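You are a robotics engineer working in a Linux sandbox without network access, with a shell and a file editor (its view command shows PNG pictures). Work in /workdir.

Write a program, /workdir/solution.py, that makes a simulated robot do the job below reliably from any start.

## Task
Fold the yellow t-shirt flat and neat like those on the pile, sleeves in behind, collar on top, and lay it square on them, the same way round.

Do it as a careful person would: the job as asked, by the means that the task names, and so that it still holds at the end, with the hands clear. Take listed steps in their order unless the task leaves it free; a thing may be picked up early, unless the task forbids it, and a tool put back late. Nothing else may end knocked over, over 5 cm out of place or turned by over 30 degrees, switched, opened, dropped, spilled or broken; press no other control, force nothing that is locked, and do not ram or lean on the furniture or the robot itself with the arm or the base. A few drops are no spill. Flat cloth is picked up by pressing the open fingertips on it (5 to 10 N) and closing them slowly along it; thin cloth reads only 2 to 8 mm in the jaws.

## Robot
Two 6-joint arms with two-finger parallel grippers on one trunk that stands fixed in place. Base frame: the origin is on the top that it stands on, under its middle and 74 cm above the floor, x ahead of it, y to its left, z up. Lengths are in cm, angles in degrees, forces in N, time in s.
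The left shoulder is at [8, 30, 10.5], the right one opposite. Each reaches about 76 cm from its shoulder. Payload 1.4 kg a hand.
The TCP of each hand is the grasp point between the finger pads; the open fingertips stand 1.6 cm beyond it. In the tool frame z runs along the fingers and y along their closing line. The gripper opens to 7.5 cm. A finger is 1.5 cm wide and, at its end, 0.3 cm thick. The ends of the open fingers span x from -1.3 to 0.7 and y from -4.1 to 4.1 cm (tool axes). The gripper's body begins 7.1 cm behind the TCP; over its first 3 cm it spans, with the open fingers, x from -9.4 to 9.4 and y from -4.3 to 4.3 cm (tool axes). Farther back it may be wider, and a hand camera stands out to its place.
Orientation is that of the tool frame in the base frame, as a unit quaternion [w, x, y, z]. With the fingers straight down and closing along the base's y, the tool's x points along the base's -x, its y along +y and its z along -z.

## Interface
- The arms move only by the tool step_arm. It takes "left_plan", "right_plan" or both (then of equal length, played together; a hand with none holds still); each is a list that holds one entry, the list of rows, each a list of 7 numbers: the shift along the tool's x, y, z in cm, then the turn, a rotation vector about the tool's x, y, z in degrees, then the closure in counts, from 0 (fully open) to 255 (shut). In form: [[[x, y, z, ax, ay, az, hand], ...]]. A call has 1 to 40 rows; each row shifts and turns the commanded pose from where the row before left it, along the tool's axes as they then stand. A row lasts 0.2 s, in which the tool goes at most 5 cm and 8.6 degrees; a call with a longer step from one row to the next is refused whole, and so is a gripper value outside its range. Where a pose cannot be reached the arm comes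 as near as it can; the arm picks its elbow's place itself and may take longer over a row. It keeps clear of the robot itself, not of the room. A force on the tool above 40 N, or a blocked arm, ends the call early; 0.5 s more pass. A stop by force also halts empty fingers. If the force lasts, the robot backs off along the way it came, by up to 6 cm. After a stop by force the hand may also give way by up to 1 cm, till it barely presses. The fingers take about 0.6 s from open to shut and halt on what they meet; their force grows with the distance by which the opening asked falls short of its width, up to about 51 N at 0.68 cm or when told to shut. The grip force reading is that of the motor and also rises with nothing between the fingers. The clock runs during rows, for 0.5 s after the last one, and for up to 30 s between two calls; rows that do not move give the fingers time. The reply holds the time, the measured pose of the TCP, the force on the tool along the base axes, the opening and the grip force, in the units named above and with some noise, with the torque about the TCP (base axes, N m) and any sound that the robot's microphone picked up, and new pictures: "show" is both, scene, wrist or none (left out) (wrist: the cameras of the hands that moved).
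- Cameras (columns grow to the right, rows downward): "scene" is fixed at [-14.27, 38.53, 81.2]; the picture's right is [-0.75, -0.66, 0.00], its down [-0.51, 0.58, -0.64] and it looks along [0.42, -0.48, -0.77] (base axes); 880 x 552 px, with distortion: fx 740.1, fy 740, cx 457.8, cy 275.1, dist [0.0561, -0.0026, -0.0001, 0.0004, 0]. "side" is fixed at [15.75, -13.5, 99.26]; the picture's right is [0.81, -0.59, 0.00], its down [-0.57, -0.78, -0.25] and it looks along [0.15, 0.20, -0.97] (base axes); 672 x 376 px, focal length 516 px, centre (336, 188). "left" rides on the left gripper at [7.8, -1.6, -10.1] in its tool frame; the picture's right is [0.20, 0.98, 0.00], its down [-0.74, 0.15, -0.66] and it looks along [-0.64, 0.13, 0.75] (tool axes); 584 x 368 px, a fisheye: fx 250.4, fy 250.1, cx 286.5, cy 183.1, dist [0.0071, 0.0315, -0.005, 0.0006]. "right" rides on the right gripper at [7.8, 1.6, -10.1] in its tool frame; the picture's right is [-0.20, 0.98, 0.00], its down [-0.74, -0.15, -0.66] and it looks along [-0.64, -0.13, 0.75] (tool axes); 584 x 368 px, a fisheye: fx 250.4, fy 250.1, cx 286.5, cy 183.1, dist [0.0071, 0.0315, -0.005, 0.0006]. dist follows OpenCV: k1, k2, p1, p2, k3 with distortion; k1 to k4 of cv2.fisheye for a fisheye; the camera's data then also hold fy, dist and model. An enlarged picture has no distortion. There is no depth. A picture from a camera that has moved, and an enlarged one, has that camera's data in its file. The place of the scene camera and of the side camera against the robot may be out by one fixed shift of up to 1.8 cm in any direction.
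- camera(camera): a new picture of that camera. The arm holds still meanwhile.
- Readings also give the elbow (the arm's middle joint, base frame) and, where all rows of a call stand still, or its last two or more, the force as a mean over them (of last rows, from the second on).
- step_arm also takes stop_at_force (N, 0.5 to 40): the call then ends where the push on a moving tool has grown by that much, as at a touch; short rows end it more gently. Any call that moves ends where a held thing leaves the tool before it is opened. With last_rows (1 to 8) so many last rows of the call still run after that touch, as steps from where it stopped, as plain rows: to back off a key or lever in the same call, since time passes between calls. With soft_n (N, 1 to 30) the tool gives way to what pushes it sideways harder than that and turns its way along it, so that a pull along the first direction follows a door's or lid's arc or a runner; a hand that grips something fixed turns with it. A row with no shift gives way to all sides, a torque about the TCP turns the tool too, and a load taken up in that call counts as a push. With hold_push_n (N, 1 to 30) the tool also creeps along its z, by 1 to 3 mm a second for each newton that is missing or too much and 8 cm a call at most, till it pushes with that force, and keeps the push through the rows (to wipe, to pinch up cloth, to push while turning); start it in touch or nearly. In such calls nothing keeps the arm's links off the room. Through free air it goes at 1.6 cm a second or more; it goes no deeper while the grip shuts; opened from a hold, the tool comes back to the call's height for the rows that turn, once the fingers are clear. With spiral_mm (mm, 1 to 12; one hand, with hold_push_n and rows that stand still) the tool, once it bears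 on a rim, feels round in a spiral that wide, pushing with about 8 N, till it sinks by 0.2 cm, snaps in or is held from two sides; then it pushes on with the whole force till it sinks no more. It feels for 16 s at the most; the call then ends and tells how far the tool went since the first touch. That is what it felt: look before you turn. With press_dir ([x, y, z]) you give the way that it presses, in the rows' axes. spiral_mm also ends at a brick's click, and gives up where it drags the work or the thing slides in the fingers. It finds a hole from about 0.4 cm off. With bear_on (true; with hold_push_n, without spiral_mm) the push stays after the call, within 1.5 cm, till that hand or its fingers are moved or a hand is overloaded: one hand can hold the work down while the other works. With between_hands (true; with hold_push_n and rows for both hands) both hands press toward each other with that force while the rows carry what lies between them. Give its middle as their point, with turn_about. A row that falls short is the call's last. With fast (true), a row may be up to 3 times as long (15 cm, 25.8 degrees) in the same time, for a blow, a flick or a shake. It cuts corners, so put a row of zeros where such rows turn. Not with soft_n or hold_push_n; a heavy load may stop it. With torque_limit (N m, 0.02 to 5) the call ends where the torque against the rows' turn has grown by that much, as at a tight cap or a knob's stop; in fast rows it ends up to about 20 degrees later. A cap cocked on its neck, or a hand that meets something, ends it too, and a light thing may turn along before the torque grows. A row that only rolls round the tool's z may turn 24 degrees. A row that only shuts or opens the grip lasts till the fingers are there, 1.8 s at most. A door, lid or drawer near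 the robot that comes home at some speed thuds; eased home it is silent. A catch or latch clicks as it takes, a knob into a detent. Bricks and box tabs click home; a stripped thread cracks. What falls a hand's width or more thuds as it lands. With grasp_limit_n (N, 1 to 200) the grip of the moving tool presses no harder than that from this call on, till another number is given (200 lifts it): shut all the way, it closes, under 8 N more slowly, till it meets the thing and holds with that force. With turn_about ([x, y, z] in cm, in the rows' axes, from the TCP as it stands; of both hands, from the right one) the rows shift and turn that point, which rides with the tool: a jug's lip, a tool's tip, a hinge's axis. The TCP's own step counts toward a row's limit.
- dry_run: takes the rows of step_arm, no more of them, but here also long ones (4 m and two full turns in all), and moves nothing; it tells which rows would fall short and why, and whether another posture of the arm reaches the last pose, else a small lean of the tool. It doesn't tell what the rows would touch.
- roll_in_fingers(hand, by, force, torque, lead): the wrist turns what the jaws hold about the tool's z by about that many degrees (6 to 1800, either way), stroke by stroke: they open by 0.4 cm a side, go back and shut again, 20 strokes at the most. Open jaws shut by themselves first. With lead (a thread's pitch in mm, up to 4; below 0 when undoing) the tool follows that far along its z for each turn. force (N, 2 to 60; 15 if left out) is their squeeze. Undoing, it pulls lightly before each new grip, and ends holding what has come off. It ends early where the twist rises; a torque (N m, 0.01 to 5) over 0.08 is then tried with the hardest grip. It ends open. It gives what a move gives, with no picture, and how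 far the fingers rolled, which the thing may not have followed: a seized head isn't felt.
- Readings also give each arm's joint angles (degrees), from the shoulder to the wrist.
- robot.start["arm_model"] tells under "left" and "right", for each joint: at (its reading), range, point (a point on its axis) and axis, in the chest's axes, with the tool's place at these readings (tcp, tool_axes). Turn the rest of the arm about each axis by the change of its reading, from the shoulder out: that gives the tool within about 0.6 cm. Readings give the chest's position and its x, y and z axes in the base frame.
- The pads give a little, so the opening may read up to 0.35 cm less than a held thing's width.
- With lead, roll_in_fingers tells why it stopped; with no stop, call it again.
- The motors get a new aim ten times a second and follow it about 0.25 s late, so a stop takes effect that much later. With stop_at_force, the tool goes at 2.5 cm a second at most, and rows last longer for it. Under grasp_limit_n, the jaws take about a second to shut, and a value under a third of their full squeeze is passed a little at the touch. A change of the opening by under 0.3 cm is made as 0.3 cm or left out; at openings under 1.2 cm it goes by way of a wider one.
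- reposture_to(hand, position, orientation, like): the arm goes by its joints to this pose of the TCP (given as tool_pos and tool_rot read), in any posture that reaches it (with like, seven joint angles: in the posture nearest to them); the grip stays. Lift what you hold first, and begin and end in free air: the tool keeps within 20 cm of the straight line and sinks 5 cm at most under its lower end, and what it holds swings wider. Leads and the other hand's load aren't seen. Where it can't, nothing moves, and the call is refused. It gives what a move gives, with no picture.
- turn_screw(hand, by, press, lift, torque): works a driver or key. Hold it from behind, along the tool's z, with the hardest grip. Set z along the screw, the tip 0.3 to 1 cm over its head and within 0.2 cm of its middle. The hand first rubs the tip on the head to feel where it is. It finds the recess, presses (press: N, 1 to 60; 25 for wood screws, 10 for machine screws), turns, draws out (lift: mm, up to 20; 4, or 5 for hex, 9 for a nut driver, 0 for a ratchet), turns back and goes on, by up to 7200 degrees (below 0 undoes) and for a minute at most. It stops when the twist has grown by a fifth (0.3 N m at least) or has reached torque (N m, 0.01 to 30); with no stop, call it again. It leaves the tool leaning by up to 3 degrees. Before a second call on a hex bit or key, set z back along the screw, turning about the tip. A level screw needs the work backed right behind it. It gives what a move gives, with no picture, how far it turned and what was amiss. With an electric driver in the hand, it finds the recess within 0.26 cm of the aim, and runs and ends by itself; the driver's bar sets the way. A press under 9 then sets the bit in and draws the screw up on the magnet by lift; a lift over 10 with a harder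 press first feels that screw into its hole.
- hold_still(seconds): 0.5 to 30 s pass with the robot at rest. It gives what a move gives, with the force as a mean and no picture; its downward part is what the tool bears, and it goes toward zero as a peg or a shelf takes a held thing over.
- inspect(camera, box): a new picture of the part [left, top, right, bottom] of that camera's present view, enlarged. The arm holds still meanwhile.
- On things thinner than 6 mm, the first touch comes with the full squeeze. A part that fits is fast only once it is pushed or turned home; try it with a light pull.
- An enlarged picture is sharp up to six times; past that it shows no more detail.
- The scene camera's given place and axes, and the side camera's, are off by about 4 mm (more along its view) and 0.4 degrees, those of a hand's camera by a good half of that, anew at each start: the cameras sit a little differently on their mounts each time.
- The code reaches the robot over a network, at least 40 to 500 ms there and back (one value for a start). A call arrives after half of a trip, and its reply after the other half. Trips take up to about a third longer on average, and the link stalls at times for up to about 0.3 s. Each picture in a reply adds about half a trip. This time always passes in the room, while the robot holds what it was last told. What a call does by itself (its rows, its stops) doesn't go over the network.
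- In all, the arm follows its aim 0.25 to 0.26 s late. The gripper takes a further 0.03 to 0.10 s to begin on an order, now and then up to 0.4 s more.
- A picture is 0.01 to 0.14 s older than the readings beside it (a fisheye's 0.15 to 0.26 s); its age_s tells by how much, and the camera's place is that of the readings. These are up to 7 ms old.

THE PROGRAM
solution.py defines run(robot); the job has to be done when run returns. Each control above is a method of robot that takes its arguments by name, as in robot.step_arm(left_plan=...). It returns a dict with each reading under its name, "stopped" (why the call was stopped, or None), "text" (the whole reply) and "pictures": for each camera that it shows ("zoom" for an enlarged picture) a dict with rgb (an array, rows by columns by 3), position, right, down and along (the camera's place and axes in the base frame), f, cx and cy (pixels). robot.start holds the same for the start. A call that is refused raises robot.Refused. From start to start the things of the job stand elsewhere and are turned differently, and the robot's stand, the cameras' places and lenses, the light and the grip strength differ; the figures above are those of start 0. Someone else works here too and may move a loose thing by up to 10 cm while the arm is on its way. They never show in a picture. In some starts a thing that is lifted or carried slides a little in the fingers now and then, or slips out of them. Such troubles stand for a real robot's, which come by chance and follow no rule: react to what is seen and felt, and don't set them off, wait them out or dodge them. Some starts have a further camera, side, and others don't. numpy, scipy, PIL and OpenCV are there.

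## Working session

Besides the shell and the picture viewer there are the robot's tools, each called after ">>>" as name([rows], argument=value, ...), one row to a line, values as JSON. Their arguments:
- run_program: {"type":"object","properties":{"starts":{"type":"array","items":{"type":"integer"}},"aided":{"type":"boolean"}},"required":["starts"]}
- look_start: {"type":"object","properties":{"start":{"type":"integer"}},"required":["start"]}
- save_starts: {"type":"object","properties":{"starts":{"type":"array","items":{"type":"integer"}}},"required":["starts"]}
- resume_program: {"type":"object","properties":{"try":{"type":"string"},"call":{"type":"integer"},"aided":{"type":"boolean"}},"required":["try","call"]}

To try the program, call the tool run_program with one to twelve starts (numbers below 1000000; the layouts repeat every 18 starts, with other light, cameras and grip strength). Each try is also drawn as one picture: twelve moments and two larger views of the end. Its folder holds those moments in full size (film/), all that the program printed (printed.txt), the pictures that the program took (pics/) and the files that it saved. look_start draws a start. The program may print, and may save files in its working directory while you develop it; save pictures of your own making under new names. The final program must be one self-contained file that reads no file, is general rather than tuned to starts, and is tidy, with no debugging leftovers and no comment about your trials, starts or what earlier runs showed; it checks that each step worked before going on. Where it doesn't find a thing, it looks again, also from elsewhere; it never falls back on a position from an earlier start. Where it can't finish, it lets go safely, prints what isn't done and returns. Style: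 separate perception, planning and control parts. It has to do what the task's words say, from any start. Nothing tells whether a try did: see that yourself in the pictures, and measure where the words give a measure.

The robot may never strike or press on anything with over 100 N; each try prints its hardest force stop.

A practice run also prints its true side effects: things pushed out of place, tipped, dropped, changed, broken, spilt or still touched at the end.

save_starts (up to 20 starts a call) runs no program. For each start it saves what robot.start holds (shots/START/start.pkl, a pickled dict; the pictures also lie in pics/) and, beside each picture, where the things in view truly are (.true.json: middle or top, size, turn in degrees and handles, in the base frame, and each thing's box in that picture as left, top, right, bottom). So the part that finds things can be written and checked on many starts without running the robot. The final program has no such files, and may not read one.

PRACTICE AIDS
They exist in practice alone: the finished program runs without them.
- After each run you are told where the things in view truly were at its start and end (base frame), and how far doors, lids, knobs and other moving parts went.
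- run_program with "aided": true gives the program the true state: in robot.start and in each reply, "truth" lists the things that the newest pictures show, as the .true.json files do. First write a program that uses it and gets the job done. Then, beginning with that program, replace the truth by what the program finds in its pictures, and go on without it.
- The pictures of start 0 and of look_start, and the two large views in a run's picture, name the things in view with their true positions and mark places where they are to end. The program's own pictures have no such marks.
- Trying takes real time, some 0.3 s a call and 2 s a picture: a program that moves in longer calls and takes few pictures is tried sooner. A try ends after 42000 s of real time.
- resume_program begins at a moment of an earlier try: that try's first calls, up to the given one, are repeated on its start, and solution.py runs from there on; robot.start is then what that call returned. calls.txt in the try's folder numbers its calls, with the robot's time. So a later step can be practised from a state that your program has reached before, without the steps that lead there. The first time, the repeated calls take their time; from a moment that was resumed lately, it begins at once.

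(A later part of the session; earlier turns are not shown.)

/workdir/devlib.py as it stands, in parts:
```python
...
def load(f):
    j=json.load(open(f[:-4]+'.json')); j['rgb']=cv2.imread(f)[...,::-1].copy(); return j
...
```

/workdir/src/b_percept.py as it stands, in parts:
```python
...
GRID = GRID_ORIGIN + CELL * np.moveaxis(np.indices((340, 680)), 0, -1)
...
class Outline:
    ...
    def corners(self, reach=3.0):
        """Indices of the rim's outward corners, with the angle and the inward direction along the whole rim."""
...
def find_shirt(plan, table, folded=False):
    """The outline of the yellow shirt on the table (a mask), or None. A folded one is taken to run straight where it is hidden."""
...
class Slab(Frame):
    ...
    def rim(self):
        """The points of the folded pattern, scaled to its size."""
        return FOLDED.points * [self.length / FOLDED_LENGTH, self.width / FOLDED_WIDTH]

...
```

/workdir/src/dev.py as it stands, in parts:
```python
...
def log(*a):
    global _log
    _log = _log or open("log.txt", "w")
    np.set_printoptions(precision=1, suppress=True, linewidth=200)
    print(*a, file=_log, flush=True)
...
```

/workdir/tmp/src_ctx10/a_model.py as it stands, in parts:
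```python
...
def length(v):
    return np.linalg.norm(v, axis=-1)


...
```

```bash
cd /workdir && cat > tmp/tw.py <<'EOF'
exec(open('devlib.py').read())
import re
class P: pass
rows=[]
for d in sorted(glob.glob('runs/03[129]_start*')+glob.glob('runs/04*_start*')):
    if not os.path.exists(d+'/log.txt'): continue
    seq=[]
    for l in open(d+'/log.txt'):
        m=re.match(r'== (s\d+) (corner|side|shoulder|fold|first)',l)
        if not m or not os.path.exists(f'{d}/{m[1]}.npz'): continue
        z=np.load(f'{d}/{m[1]}.npz'); p=P(); p.rgb,p.seen,p.z=z['rgb'],z['seen'],0.4
        if p.rgb.shape[:2]!=GRID.shape[:2] or not len(z['truth']): continue
        o=find_shirt(p,(GRID[...,0]<55)&(abs(GRID[...,1])<45)); t=z['truth']
        h=t[np.argmax(t[:2,0]),:2]; idx=o.corners()[0]
        tw=length(o.rim[idx]-h).min() if len(idx) else -1
        seq.append(f"{tw:.1f} {m[2][:3]}{'2' if l.count('array')==2 and m[2]=='corner' else ''}")
    print(d[5:],' > '.join(seq))
EOF
python tmp/tw.py
```

```text
031_start42 8.0 cor > 1.0 cor > 3.0 cor > 0.6 cor > 6.6 cor2 > 0.7 sid > 22.4 sid > 0.7 sid > 0.7 cor > 0.7 cor2 > 0.3 cor2 > 0.4 cor2 > 0.3 cor2 > 0.6 cor > 1.4 cor2 > 8.7 sid > 9.1 cor2 > 8.0 cor2
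031_start43 8.5 cor > 2.0 cor > 7.7 cor2 > 5.4 sid > 0.1 sid > 1.7 fol > 1.1 fol > 1.6 fir > 1.7 fir > 1.6 sid > 2.9 fol > 2.8 fir > 2.9 sid > 4.8 sid > 4.3 sid > 6.3 sho > 6.5 sid
031_start44 7.4 cor > 6.4 cor > 10.9 cor2 > 10.7 sid > 10.6 sid > 0.7 fol > 0.4 fol > 0.5 fir > 0.5 fir > 1.0 fir > 0.5 fir > 0.7 fir > 0.7 fir > 0.7 fir > 0.5 fol > 6.2 sid > 6.1 sid > 5.6 sid > 5.1 sho > 5.3 sid
031_start45 7.7 cor > 9.4 cor2 > 6.6 cor2 > 0.3 sid > 0.3 sid > 0.3 sid > 0.5 cor2 > 9.8 sid > 1.1 sid > 2.7 fol > 2.4 fir > 2.1 fol > 2.9 fol > 2.9 fir > 3.0 fol > 3.5 fol > 4.2 fir
031_start46 7.5 cor > 0.2 cor > 16.5 cor2 > 10.8 sid > 0.9 sid > 1.3 sid > 2.3 fol > 2.6 sid > 3.4 fol > 2.9 sid > 3.8 fol > 3.9 sid > 3.9 sid > 4.0 sid > 8.2 sho > 5.6 sid
031_start47 7.0 cor > 3.4 cor > 3.0 cor > 5.3 cor2 > 0.6 sid > 0.4 fol > 0.5 fol > 0.5 fir > 0.7 fir > 0.8 sid > 1.4 fol > 1.8 fir > 1.8 fol > 1.8 fol > 2.1 fir > 2.1 fol > 2.3 fol > 3.0 fir > 3.0 sid
031_start48 8.6 cor > 1.4 cor > 2.9 cor > 5.3 cor2 > 11.2 sid > 6.6 cor2 > 6.6 cor2 > 7.8 cor2 > 0.8 cor > 0.3 cor2 > 10.4 sid > 0.7 sid > 0.5 fol > 0.9 fir > 0.9 fir > 0.8 sid
031_start49 7.6 cor > 1.5 cor > 0.3 cor2 > 14.7 sid > 0.3 fol > 0.8 fir > 0.8 fir > 0.8 fir > 0.8 fir > 0.8 fir > 0.4 fir > 0.8 fir > 0.4 fol > 1.6 fol > 2.0 fir > 2.0 fol > 2.4 fol > 3.1 fir > 2.9 fol > 2.9 fol > 3.2 fir
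031_start50 8.5 cor > 1.8 cor > 2.6 cor > 7.7 cor2 > 10.3 cor2 > 9.4 cor2 > 7.9 cor2 > 9.0 cor2 > 6.6 sid > 6.7 cor2 > 11.3 cor2 > 0.6 sid > 0.6 sid > 0.2 sid
031_start51 8.6 cor > 1.3 cor > 13.8 cor2 > 14.5 sid > 1.8 fol > 2.1 fir > 1.7 fir > 1.7 sid > 3.4 fol > 3.1 fir > 3.0 fir > 2.9 cor2 > 9.0 sid > 7.5 sid > 4.0 fol > 4.8 fir > 4.8 fol > 4.6 fol > 5.4 fir > 5.5 fir
031_start52 7.8 cor > 0.3 cor > 6.8 cor2 > 12.1 sid > 0.8 fol > 0.6 fol > 0.4 fir > 0.2 fir > 0.5 fir > 0.5 fir > 0.5 fir > 0.5 fir > 0.5 fir > 0.5 fol > 0.7 fol > 0.8 fir > 1.0 fir > 1.1 fir > 1.0 fir > 1.0 fir > 0.6 fir > 0.8 fir
031_start53 8.7 cor > 0.2 cor > 6.8 cor2 > 10.1 sid > 0.3 sid > 0.6 fol > 1.0 fol > 0.8 fir > 0.7 fir > 0.8 sid > 0.9 fol > 7.1 fir > 5.8 fir > 5.8 cor2 > 6.4 cor2 > 7.4 cor2 > 8.9 cor2
032_start47 0.8 fir > 0.8 fir
039_start54 8.6 cor > 2.9 cor > 5.0 cor > 7.2 cor2 > 10.9 sid > 0.2 cor2 > 10.4 cor2 > 1.2 cor2 > 1.0 cor2 > 0.2 cor2 > 0.6 sid > 2.5 sid > 2.7 sho
039_start55 7.3 cor > 0.5 cor > 0.3 cor2 > 10.8 sid > 0.1 sid > 0.8 fol > 1.1 fir > 1.1 fir
039_start56 7.1 cor > 2.2 cor > 1.4 cor2 > 0.6 sid > 0.5 cor2 > 9.7 sid > 7.1 sid > 0.6 sid > 0.6 fol > 0.3 fol > 0.7 fol > 0.8 sho > 10.1 sid
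039_start61 7.7 cor > 6.8 cor > 2.1 cor2 > 11.3 sid > 1.3 fol > 0.9 fir > 0.9 fir
039_start63 7.7 cor > 5.6 cor > 8.0 cor > 1.1 cor > 2.0 cor2 > 0.5 sid > 0.5 fol > 0.4 fir > 0.7 fol > 0.6 fol > 1.5 fir > 1.5 fir > 1.6 fir > 1.8 fir > 1.4 fir > 1.6 fir > 1.4 fir > 1.4 fir > 3.9 cor
039_start67 7.4 cor > 6.6 cor > 6.5 cor > 5.8 cor2 > 7.7 cor2 > 5.4 sid > 4.3 sid > 1.0 fol > 0.9 sid > 0.7 fol > 0.7 fol > 6.5 fir > 6.5 fir > 6.3 sid > 6.3 sid > 6.4 sid
040_start72 7.8 cor > 3.8 cor > 2.6 cor2 > 14.3 cor2 > 13.7 sid > 0.6 fol > 0.8 fol > 0.4 fir > 0.4 fol > 0.2 fol > 0.0 fir > 0.4 fir > 4.4 cor > 6.7 cor2 > 0.8 sid > 0.5 fol > 0.9 fol > 0.9 fir > 0.9 fir
040_start74 8.3 cor > 0.6 cor > 3.1 cor > 3.8 cor > 0.3 cor > 1.6 cor2 > 3.8 sid > 1.4 fol > 0.7 fol > 1.1 fir > 1.1 fir
040_start75 7.2 cor > 0.1 cor > 6.3 cor2 > 10.4 sid > 0.2 sid > 1.1 fol > 0.5 fir > 0.6 fir > 1.0 cor > 8.4 cor2 > 0.9 cor2 > 0.7 sid
040_start76 8.0 cor > 1.9 cor > 0.7 cor2 > 0.6 sid > 0.7 fol > 0.9 fol > 6.3 fir > 6.3 sid > 7.4 sid > 7.9 sid > 7.3 sho > 8.1 sid > 8.2 cor2 > 8.6 sid > 10.5 cor2 > 12.5 cor2 > 4.5 sid > 9.1 cor2 > 8.9 sho
040_start77 7.4 cor > 5.4 cor > 5.2 cor > 8.2 cor2 > 0.7 sid > 0.2 cor2 > 0.6 sid > 0.4 sid > 0.4 sid > 0.3 cor2 > 11.7 sid > 0.6 sid > 1.1 fol > 0.6 fir > 0.5 fol > 0.8 fol > 0.7 fir > 0.7 fol > 1.8 fol > 1.6 fir > 1.6 fir
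040_start79 7.6 cor > 0.8 cor > 1.5 cor2 > 0.6 cor2 > 0.8 cor2 > 1.0 sid > 1.2 fol > 0.7 fir > 1.1 fir
040_start81 7.6 cor > 4.4 cor2 > 6.8 cor2 > 0.4 sid > 0.4 sid > 0.4 fol > 0.8 fol > 0.8 fir > 0.8 fir > 0.7 fir > 4.1 cor > 1.5 cor2 > 0.8 sid > 1.0 fol > 0.6 fol > 1.1 fir > 1.1 fol > 1.1 fol > 1.8 fir
040_start83 7.4 cor > 3.3 cor > 12.1 cor2 > 10.4 sid > 0.2 sid > 0.1 fol > 0.2 fir > 0.2 fir
040_start84 8.5 cor > 2.9 cor > 11.5 cor > 10.8 cor2 > 13.0 cor > 9.5 cor2 > 8.8 sid > 6.0 cor2 > 9.7 cor2 > 0.2 cor2 > 0.2 cor2 > 0.1 sho > 0.0 cor > 0.6 cor2 > 11.9 sid > 12.1 sid > 12.2 sid > 0.3 sho > 0.7 sid > 0.6 sho
040_start85 7.6 cor > 0.5 cor > 15.9 cor > 10.3 cor2 > 10.4 fol > 2.1 fir > 1.8 sid > 1.3 fol > 1.9 fir > 2.0 fol > 1.2 fol > 3.0 fir > 3.0 fol > 4.0 sid > 4.4 fol > 5.5 sid > 5.2 fol > 6.6 cor2
040_start88 8.4 cor > 0.1 cor > 6.0 cor2 > 0.7 sid > 0.6 sid > 0.6 sid > 0.5 sho > 0.6 sid > 0.8 fol > 0.4 fol > 1.4 fir > 1.4 fir > 2.7 sid > 3.5 sid > 4.2 sid > 5.0 sho > 5.4 sid > 6.2 sho
040_start99 7.8 cor > 16.5 cor2 > 0.9 cor2 > 0.6 cor2 > 0.6 cor2 > 0.7 cor2 > 0.7 cor2 > 11.5 sid > 12.2 cor2 > 9.6 cor2 > 0.4 sho > 0.1 sid > 2.0 fol > 2.0 fir > 1.9 fir
```

```bash
cd /workdir && cat > tmp/w.py <<'EOF'
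import glob,re,os,numpy as np
for d in sorted(glob.glob('runs/03[19]_start*')+glob.glob('runs/04*_start*')):
    ls=[l for l in open(d+'/log.txt') if 'truth' not in l and 'picture' not in l]
    for i,l in enumerate(ls):
        m=re.match(r'== (s\d+) fold \d+ A\d+ P(\d+)',l)
        if not m: continue
        g=[np.array(x.replace(',',' ').split(),float) for x in re.findall(r'array\(\[(.*?)\]\)',l)]
        hem='left' if g[1][1]>g[0][1] else 'right'
        w={'left':[],'right':[]}; e={'left':[],'right':[]}; j=i+1
        while j<len(ls) and not ls[j].startswith('=='):
            k=re.search(r'(left|right) aim \[(.*?)\] err \[(.*?)\] w (\S+)',ls[j])
            if k: w[k[1]].append(k[4]); e[k[1]].append(k[3])
            j+=1
        nxt=ls[j][3:18].strip() if j<len(ls) else ''
        near=ls[j+1].strip() if j+1<len(ls) and 'near' in ls[j+1] else ''
        oth='left' if hem=='right' else 'right'
        print(d[5:8],d.split('start')[1],m[1],'P'+m[2],hem[0],w[hem][1:4],'sh',w[oth][1:3],'x %.0f %.0f'%(g[0][0],g[1][0]),nxt,near)
EOF
python tmp/w.py; sed -n '/^def first_step/,$p' runs/036_start47/solution.py | tail -75; grep -vE "picture|^t=" runs/036_start47/log.txt | tail -42 | cut -c1-200
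```

```text
031 43 s08 P0 l ['0.35', '0.35', '0.35'] sh ['0.35', '0.35'] x 35 40 s09 fold 48 A11 
031 43 s09 P24 l ['0.38', '0.38', '0.38'] sh ['0.35', '0.35'] x 35 34 s10 first [] NOTE near 9.2 7.8 0.2
031 43 s13 P14 l ['0.41', '0.41', '0.41'] sh ['0.38', '0.38'] x 29 36 s14 first [] NOTE near 9.7 7.2 0.3
031 44 s08 P0 l ['0.37', '0.35', '0.35'] sh ['0.33', '0.33'] x 29 33 s09 fold 57 A11 
031 44 s09 P34 l ['0.33', '0.33', '0.33'] sh ['0.4', '0.4'] x 36 34 s10 first [] NOTE near 8.9 9.7 0.3
031 44 s17 P0 l ['0.24', '0.24', '0.24'] sh ['0.37', '0.37'] x 35 36 s18 side 39 A11 
031 45 s12 P16 l ['0.4', '0.4', '0.4'] sh ['0.4', '0.4'] x 29 37 s13 first [] NOTE near 7.8 9.2 0.2
031 45 s14 P0 l ['0.4', '0.38', '0.38'] sh ['0.29', '0.29'] x 32 34 s15 fold 42 A10 
031 45 s15 P28 l ['0.44', '0.32', '0.29'] sh ['0.42', '0.29'] x 33 34 s16 first [] NOTE near 7.2 8.5 0.3
031 45 s17 P0 l ['0.27', '0.27', '0.25'] sh ['0.4', '0.4'] x 32 33 s18 fold 37 A10 
031 45 s18 P27 l ['0.29', '0.29', '0.27'] sh ['0.44', '0.4'] x 32 35 s19 first [] NOTE near 7.1 10.3 0.3
031 46 s09 P0 l ['0.29', '0.29', '0.28'] sh ['0.32', '0.34'] x 30 36 s10 side 43 A10 
031 46 s11 P0 l ['0.29', '0.29', '0.28'] sh ['0.32', '0.32'] x 30 36 s12 side 43 A10 
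031 46 s13 P0 l ['0.35', '0.34', '0.34'] sh ['0.34', '0.34'] x 30 36 s14 side 38 A10 
031 47 s08 P0 l ['0.39', '0.38', '0.38'] sh ['0.36', '0.36'] x 38 36 s09 fold 50 A10 
031 47 s09 P23 l ['0.29', '0.29', '0.29'] sh ['0.39', '0.38'] x 36 32 s10 first [] NOTE near 9.6 8.8 0.2
031 47 s13 P10 l ['0.32', '0.31', '0.29'] sh ['0.36', '0.36'] x 32 33 s14 first [] NOTE near 7.9 7.4 0.2
031 47 s15 P0 l ['0.38', '0.38', '0.36'] sh ['0.36', '0.35'] x 35 31 s16 fold 45 A10 
031 47 s16 P30 l ['0.41', '0.39', '0.39'] sh ['0.42', '0.42'] x 35 32 s17 first [] NOTE near 7.5 8.1 0.3
031 47 s18 P0 l ['0.36', '0.36', '0.36'] sh ['0.28', '0.27'] x 35 32 s19 fold 45 A10 
031 47 s19 P37 l ['0.36', '0.34', '0.34'] sh ['0.41', '0.41'] x 36 32 s20 first [] NOTE near 6.7 7.9 0.2
031 48 s15 P10 r ['0.35', '0.35', '0.35'] sh ['0.4', '0.4'] x 31 37 s16 first [] NOTE near 9.1 9.1 0.2
031 49 s07 P12 l ['0.36', '0.36', '0.36'] sh ['0.34', '0.34'] x 34 32 s08 first [] NOTE near 9.0 8.6 0.2
031 49 s15 P0 l ['0.36', '0.36', '0.36'] sh ['0.34', '0.34'] x 35 32 s16 fold 51 A10 
031 49 s16 P24 l ['0.39', '0.36', '0.36'] sh ['0.34', '0.34'] x 35 31 s17 first [] NOTE near 6.0 8.4 0.3
031 49 s18 P0 l ['0.34', '0.34', '0.31'] sh ['0.31', '0.31'] x 34 31 s19 fold 44 A10 
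031 49 s19 P34 l ['0.34', '0.34', '0.34'] sh ['0.36', '0.36'] x 34 31 s20 first [] NOTE near 5.5 8.1 0.4
031 49 s21 P0 l ['0.36', '0.36', '0.36'] sh ['0.39', '0.39'] x 33 31 s22 fold 39 A10 
031 49 s22 P30 l ['0.31', '0.31', '0.31'] sh ['0.39', '0.39'] x 34 31 s23 first [] NOTE near 5.3 8.4 0.3
031 51 s08 P6 l ['0.39', '0.39', '0.39'] sh ['0.35', '0.35'] x 32 38 s09 first [] NOTE near 8.8 7.8 0.2
031 51 s12 P22 l ['0.43', '0.43', '0.39'] sh ['0.35', '0.35'] x 31 36 s13 first [] NOTE near 8.6 9.1 0.2
031 51 s18 P23 l ['0.39', '0.39', '0.35'] sh ['0.31', '0.31'] x 32 36 s19 first [] NOTE near 7.4 9.1 0.3
031 51 s20 P0 l ['0.31', '0.27', '0.23'] sh ['0.35', '0.35'] x 33 33 s21 fold 35 A10 
031 51 s21 P18 l ['0.35', '0.35', '0.35'] sh ['0.27', '0.27'] x 32 33 s22 first [] NOTE near 8.3 7.9 0.2
031 52 s07 P0 l ['0.28', '0.28', '0.28'] sh ['0.35', '0.35'] x 31 35 s08 fold 55 A11 
031 52 s08 P27 l ['0.3', '0.3', '0.28'] sh ['0.44', '0.3'] x 35 34 s09 first [] NOTE near 8.2 9.7 0.4
031 52 s16 P0 l ['0.39', '0.39', '0.37'] sh ['0.3', '0.3'] x 36 35 s17 fold 55 A11 
031 52 s17 P31 l ['0.37', '0.35', '0.32'] sh ['0.39', '0.39'] x 36 34 s18 first [] NOTE near 9.4 9.8 0.5
031 53 s08 P14 l ['0.0', '4.55'] sh ['0.4', '4.55'] x 32 36 s09 fold 45 A11 
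031 53 s09 P14 l ['0.4', '0.4', '0.4'] sh ['0.38', '0.38'] x 33 36 s10 first [] NOTE near 9.3 8.9 0.4
031 53 s13 P6 l ['0.25', '0.25', '0.23'] sh ['0.38', '0.38'] x 30 36 s14 first [] NOTE near 8.9 9.2 0.4
039 55 s08 P29 l ['0.37', '0.36', '0.36'] sh ['0.4', '0.4'] x 34 36 s09 first [] NOTE near 10.7 8.8 0.2
039 56 s11 P13 r ['0.4', '0.4', '0.36'] sh ['0.36', '0.36'] x 32 38 s12 fold 53 A11 
039 56 s12 P0 r ['0.36', '0.36', '0.36'] sh ['0.42', '0.42'] x 32 30 s13 fold 56 A11 
039 56 s13 P32 r ['0.42', '0.42', '0.4'] sh ['0.36', '0.36'] x 33 30 s14 shoulder 52 
039 61 s07 P16 r ['0.42', '0.4', '0.39'] sh ['0.39', '0.38'] x 32 40 s08 first [] NOTE near 10.8 9.6 0.2
039 63 s10 P33 r ['0.37', '0.34', '0.34'] sh ['0.31', '0.31'] x 35 38 s11 first [] NOTE near 11.1 9.7 0.3
039 63 s12 P0 r ['0.34', '0.34', '0.31'] sh ['0.37', '0.34'] x 38 36 s13 fold 50 A11 
039 63 s13 P38 r ['0.34', '0.34', '0.31'] sh ['0.31', '0.31'] x 38 36 s14 first [] NOTE near 10.3 9.5 0.1
039 67 s10 P10 r ['0.0', '4.32'] sh ['0.3', '4.58'] x 29 33 s11 side 40 A10 
039 67 s12 P0 r ['0.19', '0.19', '0.19'] sh ['0.32', '0.32'] x 30 34 s13 fold 54 A12 
039 67 s13 P32 r ['0.25', '0.25', '0.24'] sh ['0.38', '0.37'] x 35 35 s14 first [] NOTE near 10.1 10.9 0.0
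040 72 s09 P44 r ['0.51', '0.51', '0.31'] sh ['0.37', '0.37'] x 24 18 s10 fold 52 A12 
040 72 s10 P44 r ['0.41', '0.41', '0.41'] sh ['0.37', '0.37'] x 38 34 s11 first [] NOTE near 11.8 9.3 0.3
040 72 s12 P0 r ['0.37', '0.37', '0.34'] sh ['0.37', '0.37'] x 38 34 s13 fold 55 A12 
040 72 s13 P38 r ['0.41', '0.41', '0.37'] sh ['0.37', '0.37'] x 37 35 s14 first [] NOTE near 11.0 9.7 0.2
040 72 s21 P0 r ['0.27', '0.27', '0.24'] sh ['0.37', '0.34'] x 34 37 s22 fold 53 A11 
040 72 s22 P28 r ['0.44', '0.41', '0.41'] sh ['0.37', '0.37'] x 36 34 s23 first [] NOTE near 11.1 9.3 0.2
040 74 s11 P0 l ['0.43', '0.39', '0.23'] sh ['0.43', '0.43'] x 33 40 s12 fold 47 A11 
040 74 s12 P36 l ['0.31', '0.27', '0.27'] sh ['0.43', '0.39'] x 36 35 s13 first [] NOTE near 9.7 9.0 0.2
040 75 s09 P33 l ['0.36', '0.34', '0.34'] sh ['0.36', '0.36'] x 38 36 s10 first [] NOTE near 9.8 8.3 0.4
040 76 s07 P0 l ['0.38', '0.38', '0.38'] sh ['0.38', '0.38'] x 36 36 s08 fold 52 A11 
040 76 s08 P23 l ['0.26', '0.26', '0.26'] sh ['0.42', '0.42'] x 36 35 s09 first [] NOTE near 9.7 11.2 0.0
040 77 s15 P44 r ['0.35', '0.35', '0.35'] sh ['0.3', '0.29'] x 37 39 s16 first [] NOTE near 11.6 9.7 0.3
040 77 s17 P0 r ['0.38', '0.38', '0.35'] sh ['0.4', '0.38'] x 37 34 s18 fold 50 A11 
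040 77 s18 P37 r ['0.29', '0.29', '0.27'] sh ['0.35', '0.35'] x 37 33 s19 first [] NOTE near 11.0 8.2 0.3
040 77 s20 P0 r ['0.32', '0.32', '0.22'] sh ['0.3', '0.29'] x 36 33 s21 fold 46 A11 
040 77 s21 P44 r ['0.38', '0.38', '0.38'] sh ['0.38', '0.38'] x 35 34 s22 first [] NOTE near 9.2 8.8 0.3
040 79 s09 P16 l ['0.43', '0.43', '0.43'] sh ['0.35', '0.35'] x 32 35 s10 first [] NOTE near 10.2 8.3 0.3
040 81 s08 P0 l ['0.43', '0.4', '0.39'] sh ['0.38', '0.38'] x 35 36 s09 fold 50 A11 
040 81 s09 P26 l ['0.38', '0.38', '0.36'] sh ['0.43', '0.43'] x 36 35 s10 first [] NOTE near 10.7 8.9 0.3
040 81 s20 P0 l ['0.4', '0.4', '0.4'] sh ['0.32', '0.32'] x 32 38 s21 fold 52 A11 
040 81 s21 P34 l ['0.38', '0.38', '0.36'] sh ['0.38', '0.38'] x 37 33 s22 first [] NOTE near 11.4 9.0 0.3
040 81 s23 P0 l ['0.42', '0.42', '0.4'] sh ['0.34', '0.34'] x 36 34 s24 fold 51 A11 
040 81 s24 P34 l ['0.4', '0.39', '0.38'] sh ['0.4', '0.4'] x 37 35 s25 first [] NOTE near 11.3 10.0 0.2
040 83 s08 P21 l ['0.31', '0.31', '0.31'] sh ['0.34', '0.34'] x 33 35 s09 first [] NOTE near 10.5 8.7 0.2
040 85 s07 P27 l ['0.29', '0.29', '0.29'] sh ['0.4', '0.36'] x 40 14 s08 first [] NOTE near 10.1 7.2 1.2
040 85 s10 P13 l ['0.4', '0.39', '0.38'] sh ['0.34', '0.34'] x 31 34 s11 first [] NOTE near 9.0 7.4 0.2
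040 85 s12 P0 l ['0.4', '0.4', '0.39'] sh ['0.36', '0.36'] x 34 32 s13 fold 45 A10 
040 85 s13 P34 l ['0.46', '0.45', '0.29'] sh ['0.38', '0.36'] x 34 32 s14 first [] NOTE near 7.6 7.7 0.2
040 85 s15 P0 l ['0.36', '0.36', '0.34'] sh ['0.33', '0.33'] x 33 32 s16 side 37 A10 
040 85 s17 P0 l ['0.4', '0.4', '0.38'] sh ['0.38', '0.38'] x 30 35 s18 side 34 A10 
040 85 s19 P0 l ['0.36', '0.34', '0.34'] sh ['0.4', '0.39'] x 30 37 s20 corner None 
040 88 s11 P0 r ['0.39', '0.39', '0.35'] sh ['0.35', '0.31'] x 32 37 s12 fold 53 A11 
040 88 s12 P34 r ['0.35', '0.35', '0.35'] sh ['0.39', '0.39'] x 36 34 s13 first [] NOTE near 10.5 9.1 0.3
040 99 s15 P16 l ['0.39', '0.39', '0.36'] sh ['0.39', '0.39'] x 31 38 s16 first [] NOTE near 9.2 8.9 0.2
        M(aim(18, 22, s), 14, 1.2); snap(job, hand, f"slant {s}", 0.6)
    raise Unfinished("exp")
Job.exp = e1
Moves.put_down = lambda self: None
def run(robot, _r=run):
    class Stop(BaseException): pass
    def stop(self): raise Stop
    Moves.put_down = stop
    try: _r(robot)
    except Stop: pass
FIRST, DIRECTION = "exp", 110.0

def across(job, hand, slab, y, z, slant, gap=0.0, q=0):
    return Aim(at_height(slab.place([slab.length / 2, y]), z), job.postures.facing(hand, slab.middle(), slab.angle + q), tuple(slant * heading(slab.angle + 90)), gap)
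def bring_beside(job, space=1.5):
    for _ in range(4):
        outline, packet = packet_now(job)
        goal = packet.moved(job.pile.place([job.pile.length / 2, -(job.pile.width + packet.width) / 2 - space]), job.pile.angle)
        log("off", goal.local(packet.middle()) - [packet.length / 2, 0], wrapped(packet.angle - goal.angle))
        if length(goal.middle() - packet.middle()) < 1.5 and abs(wrapped(goal.angle - packet.angle)) < 5 or _ == 3: return outline, packet
        job._shove(plan_shove(job.postures, outline, packet, goal, 0.6))
def side_grab(job, hand, packet, depth, slants=(45, 40, 35, 30, 25, 20, 15, 10), up=None):
    for slant in slants:
        def aim(d, z, gap=0.0):
            ahead, u = gap / 2 * heading(slant)
            return across(job, hand, packet, -packet.width / 2 + d + ahead, z + u, slant, gap)
        out, ins, shut = aim(-2.5, 0, gap=7.5), aim(depth, 0, gap=7.5), aim(depth, 2)
        if job.postures.strain(hand, [out, out.raised(3), ins, shut], True) < 20: break
    log("slant", slant)
    job.moves.travel({hand: out.raised(7.0)}, after=[Leg({hand: out.raised(3.0)}, 12)])
    if up is None: up = job.moves._feel_for_table(hand, out) + 0.2; log("up", up)
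    job.arms.move(Leg({hand: out.raised(up)}, 4), Leg({hand: ins.raised(up)}, 6), Leg({hand: ins.raised(up)}), Leg({hand: shut}, seconds=0.8), Leg({hand: shut}))
    return slant
def look_pile(job):
    view = job.moves.look_from(job.lookout).corrected(job.correction)
    plan = PlanView([view], [], PILE_HEIGHT + PACKET_RIM_HEIGHT)
    outline = find_shirt(plan, job.pile.outside(GRID) < 16, folded=True); laid = fit_slab(outline, job.pile.angle)
    keep_laid(plan, outline, laid, job.pile); return outline, laid
def e3(job):
    hand = "left"; job._locate_pile(job.pile); pile = job.pile
    def M(a, v=12, s=0.2):
        log("tilt", orient(job.arms.chains[hand], a.vector()[None])[1]); job.arms.move(Leg({hand: a}, v, s))
    S = lambda tag: snap(job, hand, tag, cams=("side", "left"), dz=-3)
    outline, packet = bring_beside(job)
    slant = side_grab(job, hand, packet, 5.5); S("shut")
    for y, z, s in ((-22, 6, 15), (-16, 10.5, 0), (-9.5, 11, -10), (-3, 9.5, -20), (2, 7, -25), (5, 5.7, -25)):
        M(across(job, hand, pile, y, z, s)); S(f"y {y}")
    job.arms.move(*(Leg({hand: across(job, hand, pile, y, z, s, 5.0)}, 12, 0.6) for y, z, s in ((9, 6.6, -20), (14, 7.2, -15), (14, 13, 0))))
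    look_pile(job)
    raise Unfinished("exp")
Job.exp = e3
def e4(job):
    hand = "left"; job._locate_pile(job.pile); pile = job.pile; P = job.postures
    def M(a, v=12, s=0.2):
        log("tilt", orient(job.arms.chains[hand], a.vector()[None])[1]); job.arms.move(Leg({hand: a}, v, s))
    S = lambda tag: snap(job, hand, tag, cams=("side", "left"), dz=-3)
    job.pile = off = Slab(pile.place([7, 0]), pile.angle)
    outline, packet = bring_beside(job, 2.5); job.pile = pile
    sh = lambda s, d: replace(s, origin=s.place([d, 0]))
    slant = side_grab(job, hand, sh(packet, 1.5), 5.5); S("shut")
    for d, y, z, s in ((7, -22, 6, 10), (7, -16, 10, 0), (-0.5, -16, 10, 0), (-0.5, -9.5, 11, -15), (-0.5, -3, 9.5, -30), (-0.5, 2, 7, -35), (-0.5, 5, 5.7, -35)):
        M(across(job, hand, sh(pile, d + 1.5), y, z, s))
        if y in (-16, -3, 5): S(f"y {y}")
    job.arms.move(*(Leg({hand: across(job, hand, sh(pile, 1), y, z, s, 4.0)}, 12, 0.6) for y, z, s in ((9, 6.6, -25), (14, 6.6, -10), (14, 13, 0))))
    look_pile(job)
    for x in (16.5, 7):
        A = lambda y, z: Aim(at_height(pile.place([x, y]), z), P.facing(hand, pile.middle(), pile.angle + 90), gap=6.5)
        job.moves.travel({hand: A(-2, 13)}, after=[Leg({hand: A(-1, 7.4)}, 15), Leg({hand: A(12, 6.8)}, 12), Leg({hand: A(12, 13)}, 20)])
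    outline, laid = look_pile(job)
    for goal in (laid.moved(laid.middle() + [-2, 2], laid.angle + 25), laid.moved(pile.middle(), pile.angle)):
        st = plan_shove(P, outline, laid, goal, PILE_HEIGHT + 0.6)
        job.moves.shove(*({h: P.pressing(h, a) for h, a in aims.items()} for aims in st))
        outline, laid = look_pile(job)
    raise Unfinished("exp")
Job.exp = e4
      truth [[23.2, 19.9, 0.6], [22.8, 25.3, 4.6], [26.7, 24.6, 7.6], [26.6, 21.4, 5.4]] neck [21.1, 19.1, 0.8] open 0.13 top 13.2
tilt [0.]
    left aim [ 28.3  32.    9.5   1.3   0.7 -30.    0. ] err [-0.5  0.4 -0.5] w 0.34 F [-3.0, -2.2, -2.0]
      truth [[23.2, 20.7, 2.3], [22.1, 28.5, 4.7], [26.1, 29.7, 7.2], [26.0, 25.8, 6.7]] neck [21.5, 22.7, 1.6] open 0.18 top 13.0
      truth [[23.2, 20.7, 2.3], [22.1, 28.5, 4.7], [26.1, 29.7, 7.3], [26.0, 25.8, 6.7]] neck [21.6, 22.7, 1.6] open 0.18 top 13.1
== h 4 y -3 tip [27.8 32.4  9. ]
tilt [0.]
    left aim [ 28.1  37.    7.    1.3   0.8 -35.    0. ] err [-0.5  0.1 -0.1] w 0.34 F [-1.7, -3.1, -0.8]
      truth [[22.7, 23.7, 3.9], [21.6, 32.4, 4.7], [26.0, 34.1, 6.1], [25.6, 30.2, 6.8]] neck [20.0, 25.3, 4.4] open 0.24 top 10.9
tilt [0.]
    left aim [ 28.1  40.    5.7   1.3   0.8 -35.    0. ] err [-0.3 -0.4  0.2] w 0.35 F [-1.7, -3.4, -1.2]
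      truth [[22.6, 25.9, 4.6], [21.4, 34.8, 5.1], [26.1, 36.6, 5.7], [25.7, 32.8, 6.8]] neck [20.0, 27.9, 4.3] open 0.27 top 9.7
      truth [[22.5, 25.9, 4.6], [21.4, 34.8, 5.1], [26.1, 36.6, 5.8], [25.7, 32.8, 6.8]] neck [20.0, 27.9, 4.3] open 0.27 top 9.8
== h 5 y 5 tip [27.8 39.6  5.9]
    left aim [27.9 49.  13.   1.3 -0.   0.   4. ] err [-0.   0.2 -0.9] w 4.05 F [-0.4, 0.8, -1.3]
      truth [[22.5, 25.8, 4.6], [21.5, 34.7, 4.9], [26.1, 36.4, 6.0], [25.6, 32.5, 6.7]] neck [20.0, 27.8, 4.3] open 0.28 top 9.2
    left aim [26.3 30.4 30.3 86.6 45.   0.   0. ] err [-0.2  0.2  0.5] w 0.0 F [0.7, -2.5, 1.3]
   slab [17.9 29.9] 369.1 laid [ 2.  -3.3] 8 P23 23.0x19.2 tp1.9 sk2.8 ov1.8 f0.89 c-2.0
== s06 laid [ 2.  -3.3] 8 P23 []
   ON PILE [[7.3, -8.3], [6.5, 0.6], [11.1, 2.2], [10.5, -1.7], [4.8, -6.3]] {'centre': [30.8, 31.7, 5.1], 'corners': [[18.3, 38.0, 5.6], [20.3, 22.6, 3.4], [42.2, 24.8, 2.7], [37.6, 41.7, 7.9]], 'top
    left aim [32.  47.1 13.  91.3  0.   0.   6.5] err [0.5 0.3 0.1] w 6.45 F [-0.9, -2.0, -1.8]
      truth [[22.5, 25.8, 4.6], [21.5, 34.7, 4.9], [26.1, 36.4, 6.0], [25.7, 32.5, 6.7]] neck [20.0, 27.8, 4.3] open 0.28 top 7.9
    left aim [22.5 46.9 13.  91.3  0.   0.   6.5] err [ 0.3  0.6 -0.4] w 6.45 F [-1.5, -1.5, -2.9]
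    left aim [26.3 30.4 30.3 86.6 45.   0.   0. ] err [-0.7  0.1 -0.6] w 0.0 F [0.4, -0.7, -1.8]
   slab [17.9 30.1] 368.9 laid [ 2.1 -3.2] 8 P17 23.2x19.2 tp2.0 sk2.7 ov1.5 f0.85 c-2.0
== s07 laid [ 2.1 -3.2] 8 P17 []
   ON PILE [[7.3, -8.3], [6.5, 0.6], [11.1, 2.2], [10.6, -1.7], [4.8, -6.3]] {'centre': [30.8, 31.7, 5.0], 'corners': [[18.3, 38.0, 5.6], [20.3, 22.6, 3.3], [42.2, 24.8, 2.8], [38.0, 42.4, 6.6]], 'top
    left aim [28.2 33.8 10.   9.6  0.   0.   7.5] err [-0.9 -0.1  0.7] w 7.5 F [0.1, 0.2, 0.9]
    left aim [24.9 35.4 12.1 36.6  0.   0.   7.5] err [ 0.8  0.1 -0.4] w 7.5 F [1.1, -0.8, -0.8]
      truth [[22.5, 25.9, 4.6], [21.3, 34.8, 4.8], [25.7, 36.7, 5.9], [25.3, 33.1, 6.5]] neck [19.8, 28.2, 4.3] open 0.28 top 7.6
    left aim [26.3 30.4 30.3 86.6 45.   0.   0. ] err [-0.4  0.2 -0.9] w 0.0 F [0.8, -2.1, -1.7]
   slab [17.6 29.7] 371.9 laid [ 1.7 -2.9] 11 P20 23.2x19.5 tp-0.4 sk2.0 ov1.5 f0.88 c-1.6
== s08 laid [ 1.7 -2.9] 11 P20 []
   ON PILE [[7.3, -8.2], [6.3, 0.7], [10.7, 2.5], [10.2, -1.1], [4.6, -5.9]] {'centre': [30.5, 32.2, 5.0], 'corners': [[17.6, 38.6, 5.1], [20.4, 23.0, 3.9], [42.5, 25.7, 3.1], [37.6, 42.6, 6.5]], 'top
    left aim [27.5 31.5 10.1  4.   0.   0.   7.5] err [-0.9  0.   0.5] w 7.46 F [0.2, -0.1, 0.9]
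    left aim [25.3 35.2 12.1 -7.5  0.   0.   7.5] err [ 0.8 -0.  -0.4] w 7.46 F [-0.3, -1.7, -1.4]
      truth pile [26.4, 34.2, 3.1] 91.0
      truth [[21.9, 27.1, 4.6], [21.0, 36.9, 4.7], [25.7, 38.1, 5.7], [24.8, 34.7, 6.2]] neck [19.0, 30.4, 4.3] open 0.29 top 7.5
    left aim [26.3 30.4 30.3 86.6 45.   0.   0. ] err [-0.2  0.4 -0.4] w 0.0 F [1.4, -1.9, -1.3]
   slab [17.  31.5] 367.7 laid [ 1.4 -2. ] 6 P19 23.6x20.1 tp-2.6 sk0.6 ov1.3 f0.88 c-1.8
== s09 laid [ 1.4 -2. ] 6 P19 []
   ON PILE [[6.8, -7.0], [6.1, 2.8], [10.8, 3.9], [9.9, 0.5], [4.0, -3.7]] {'centre': [30.2, 33.1, 5.1], 'corners': [[17.7, 41.1, 5.1], [22.1, 22.6, 3.4], [41.9, 25.7, 4.4], [38.2, 42.7, 6.2]], 'top_z
```

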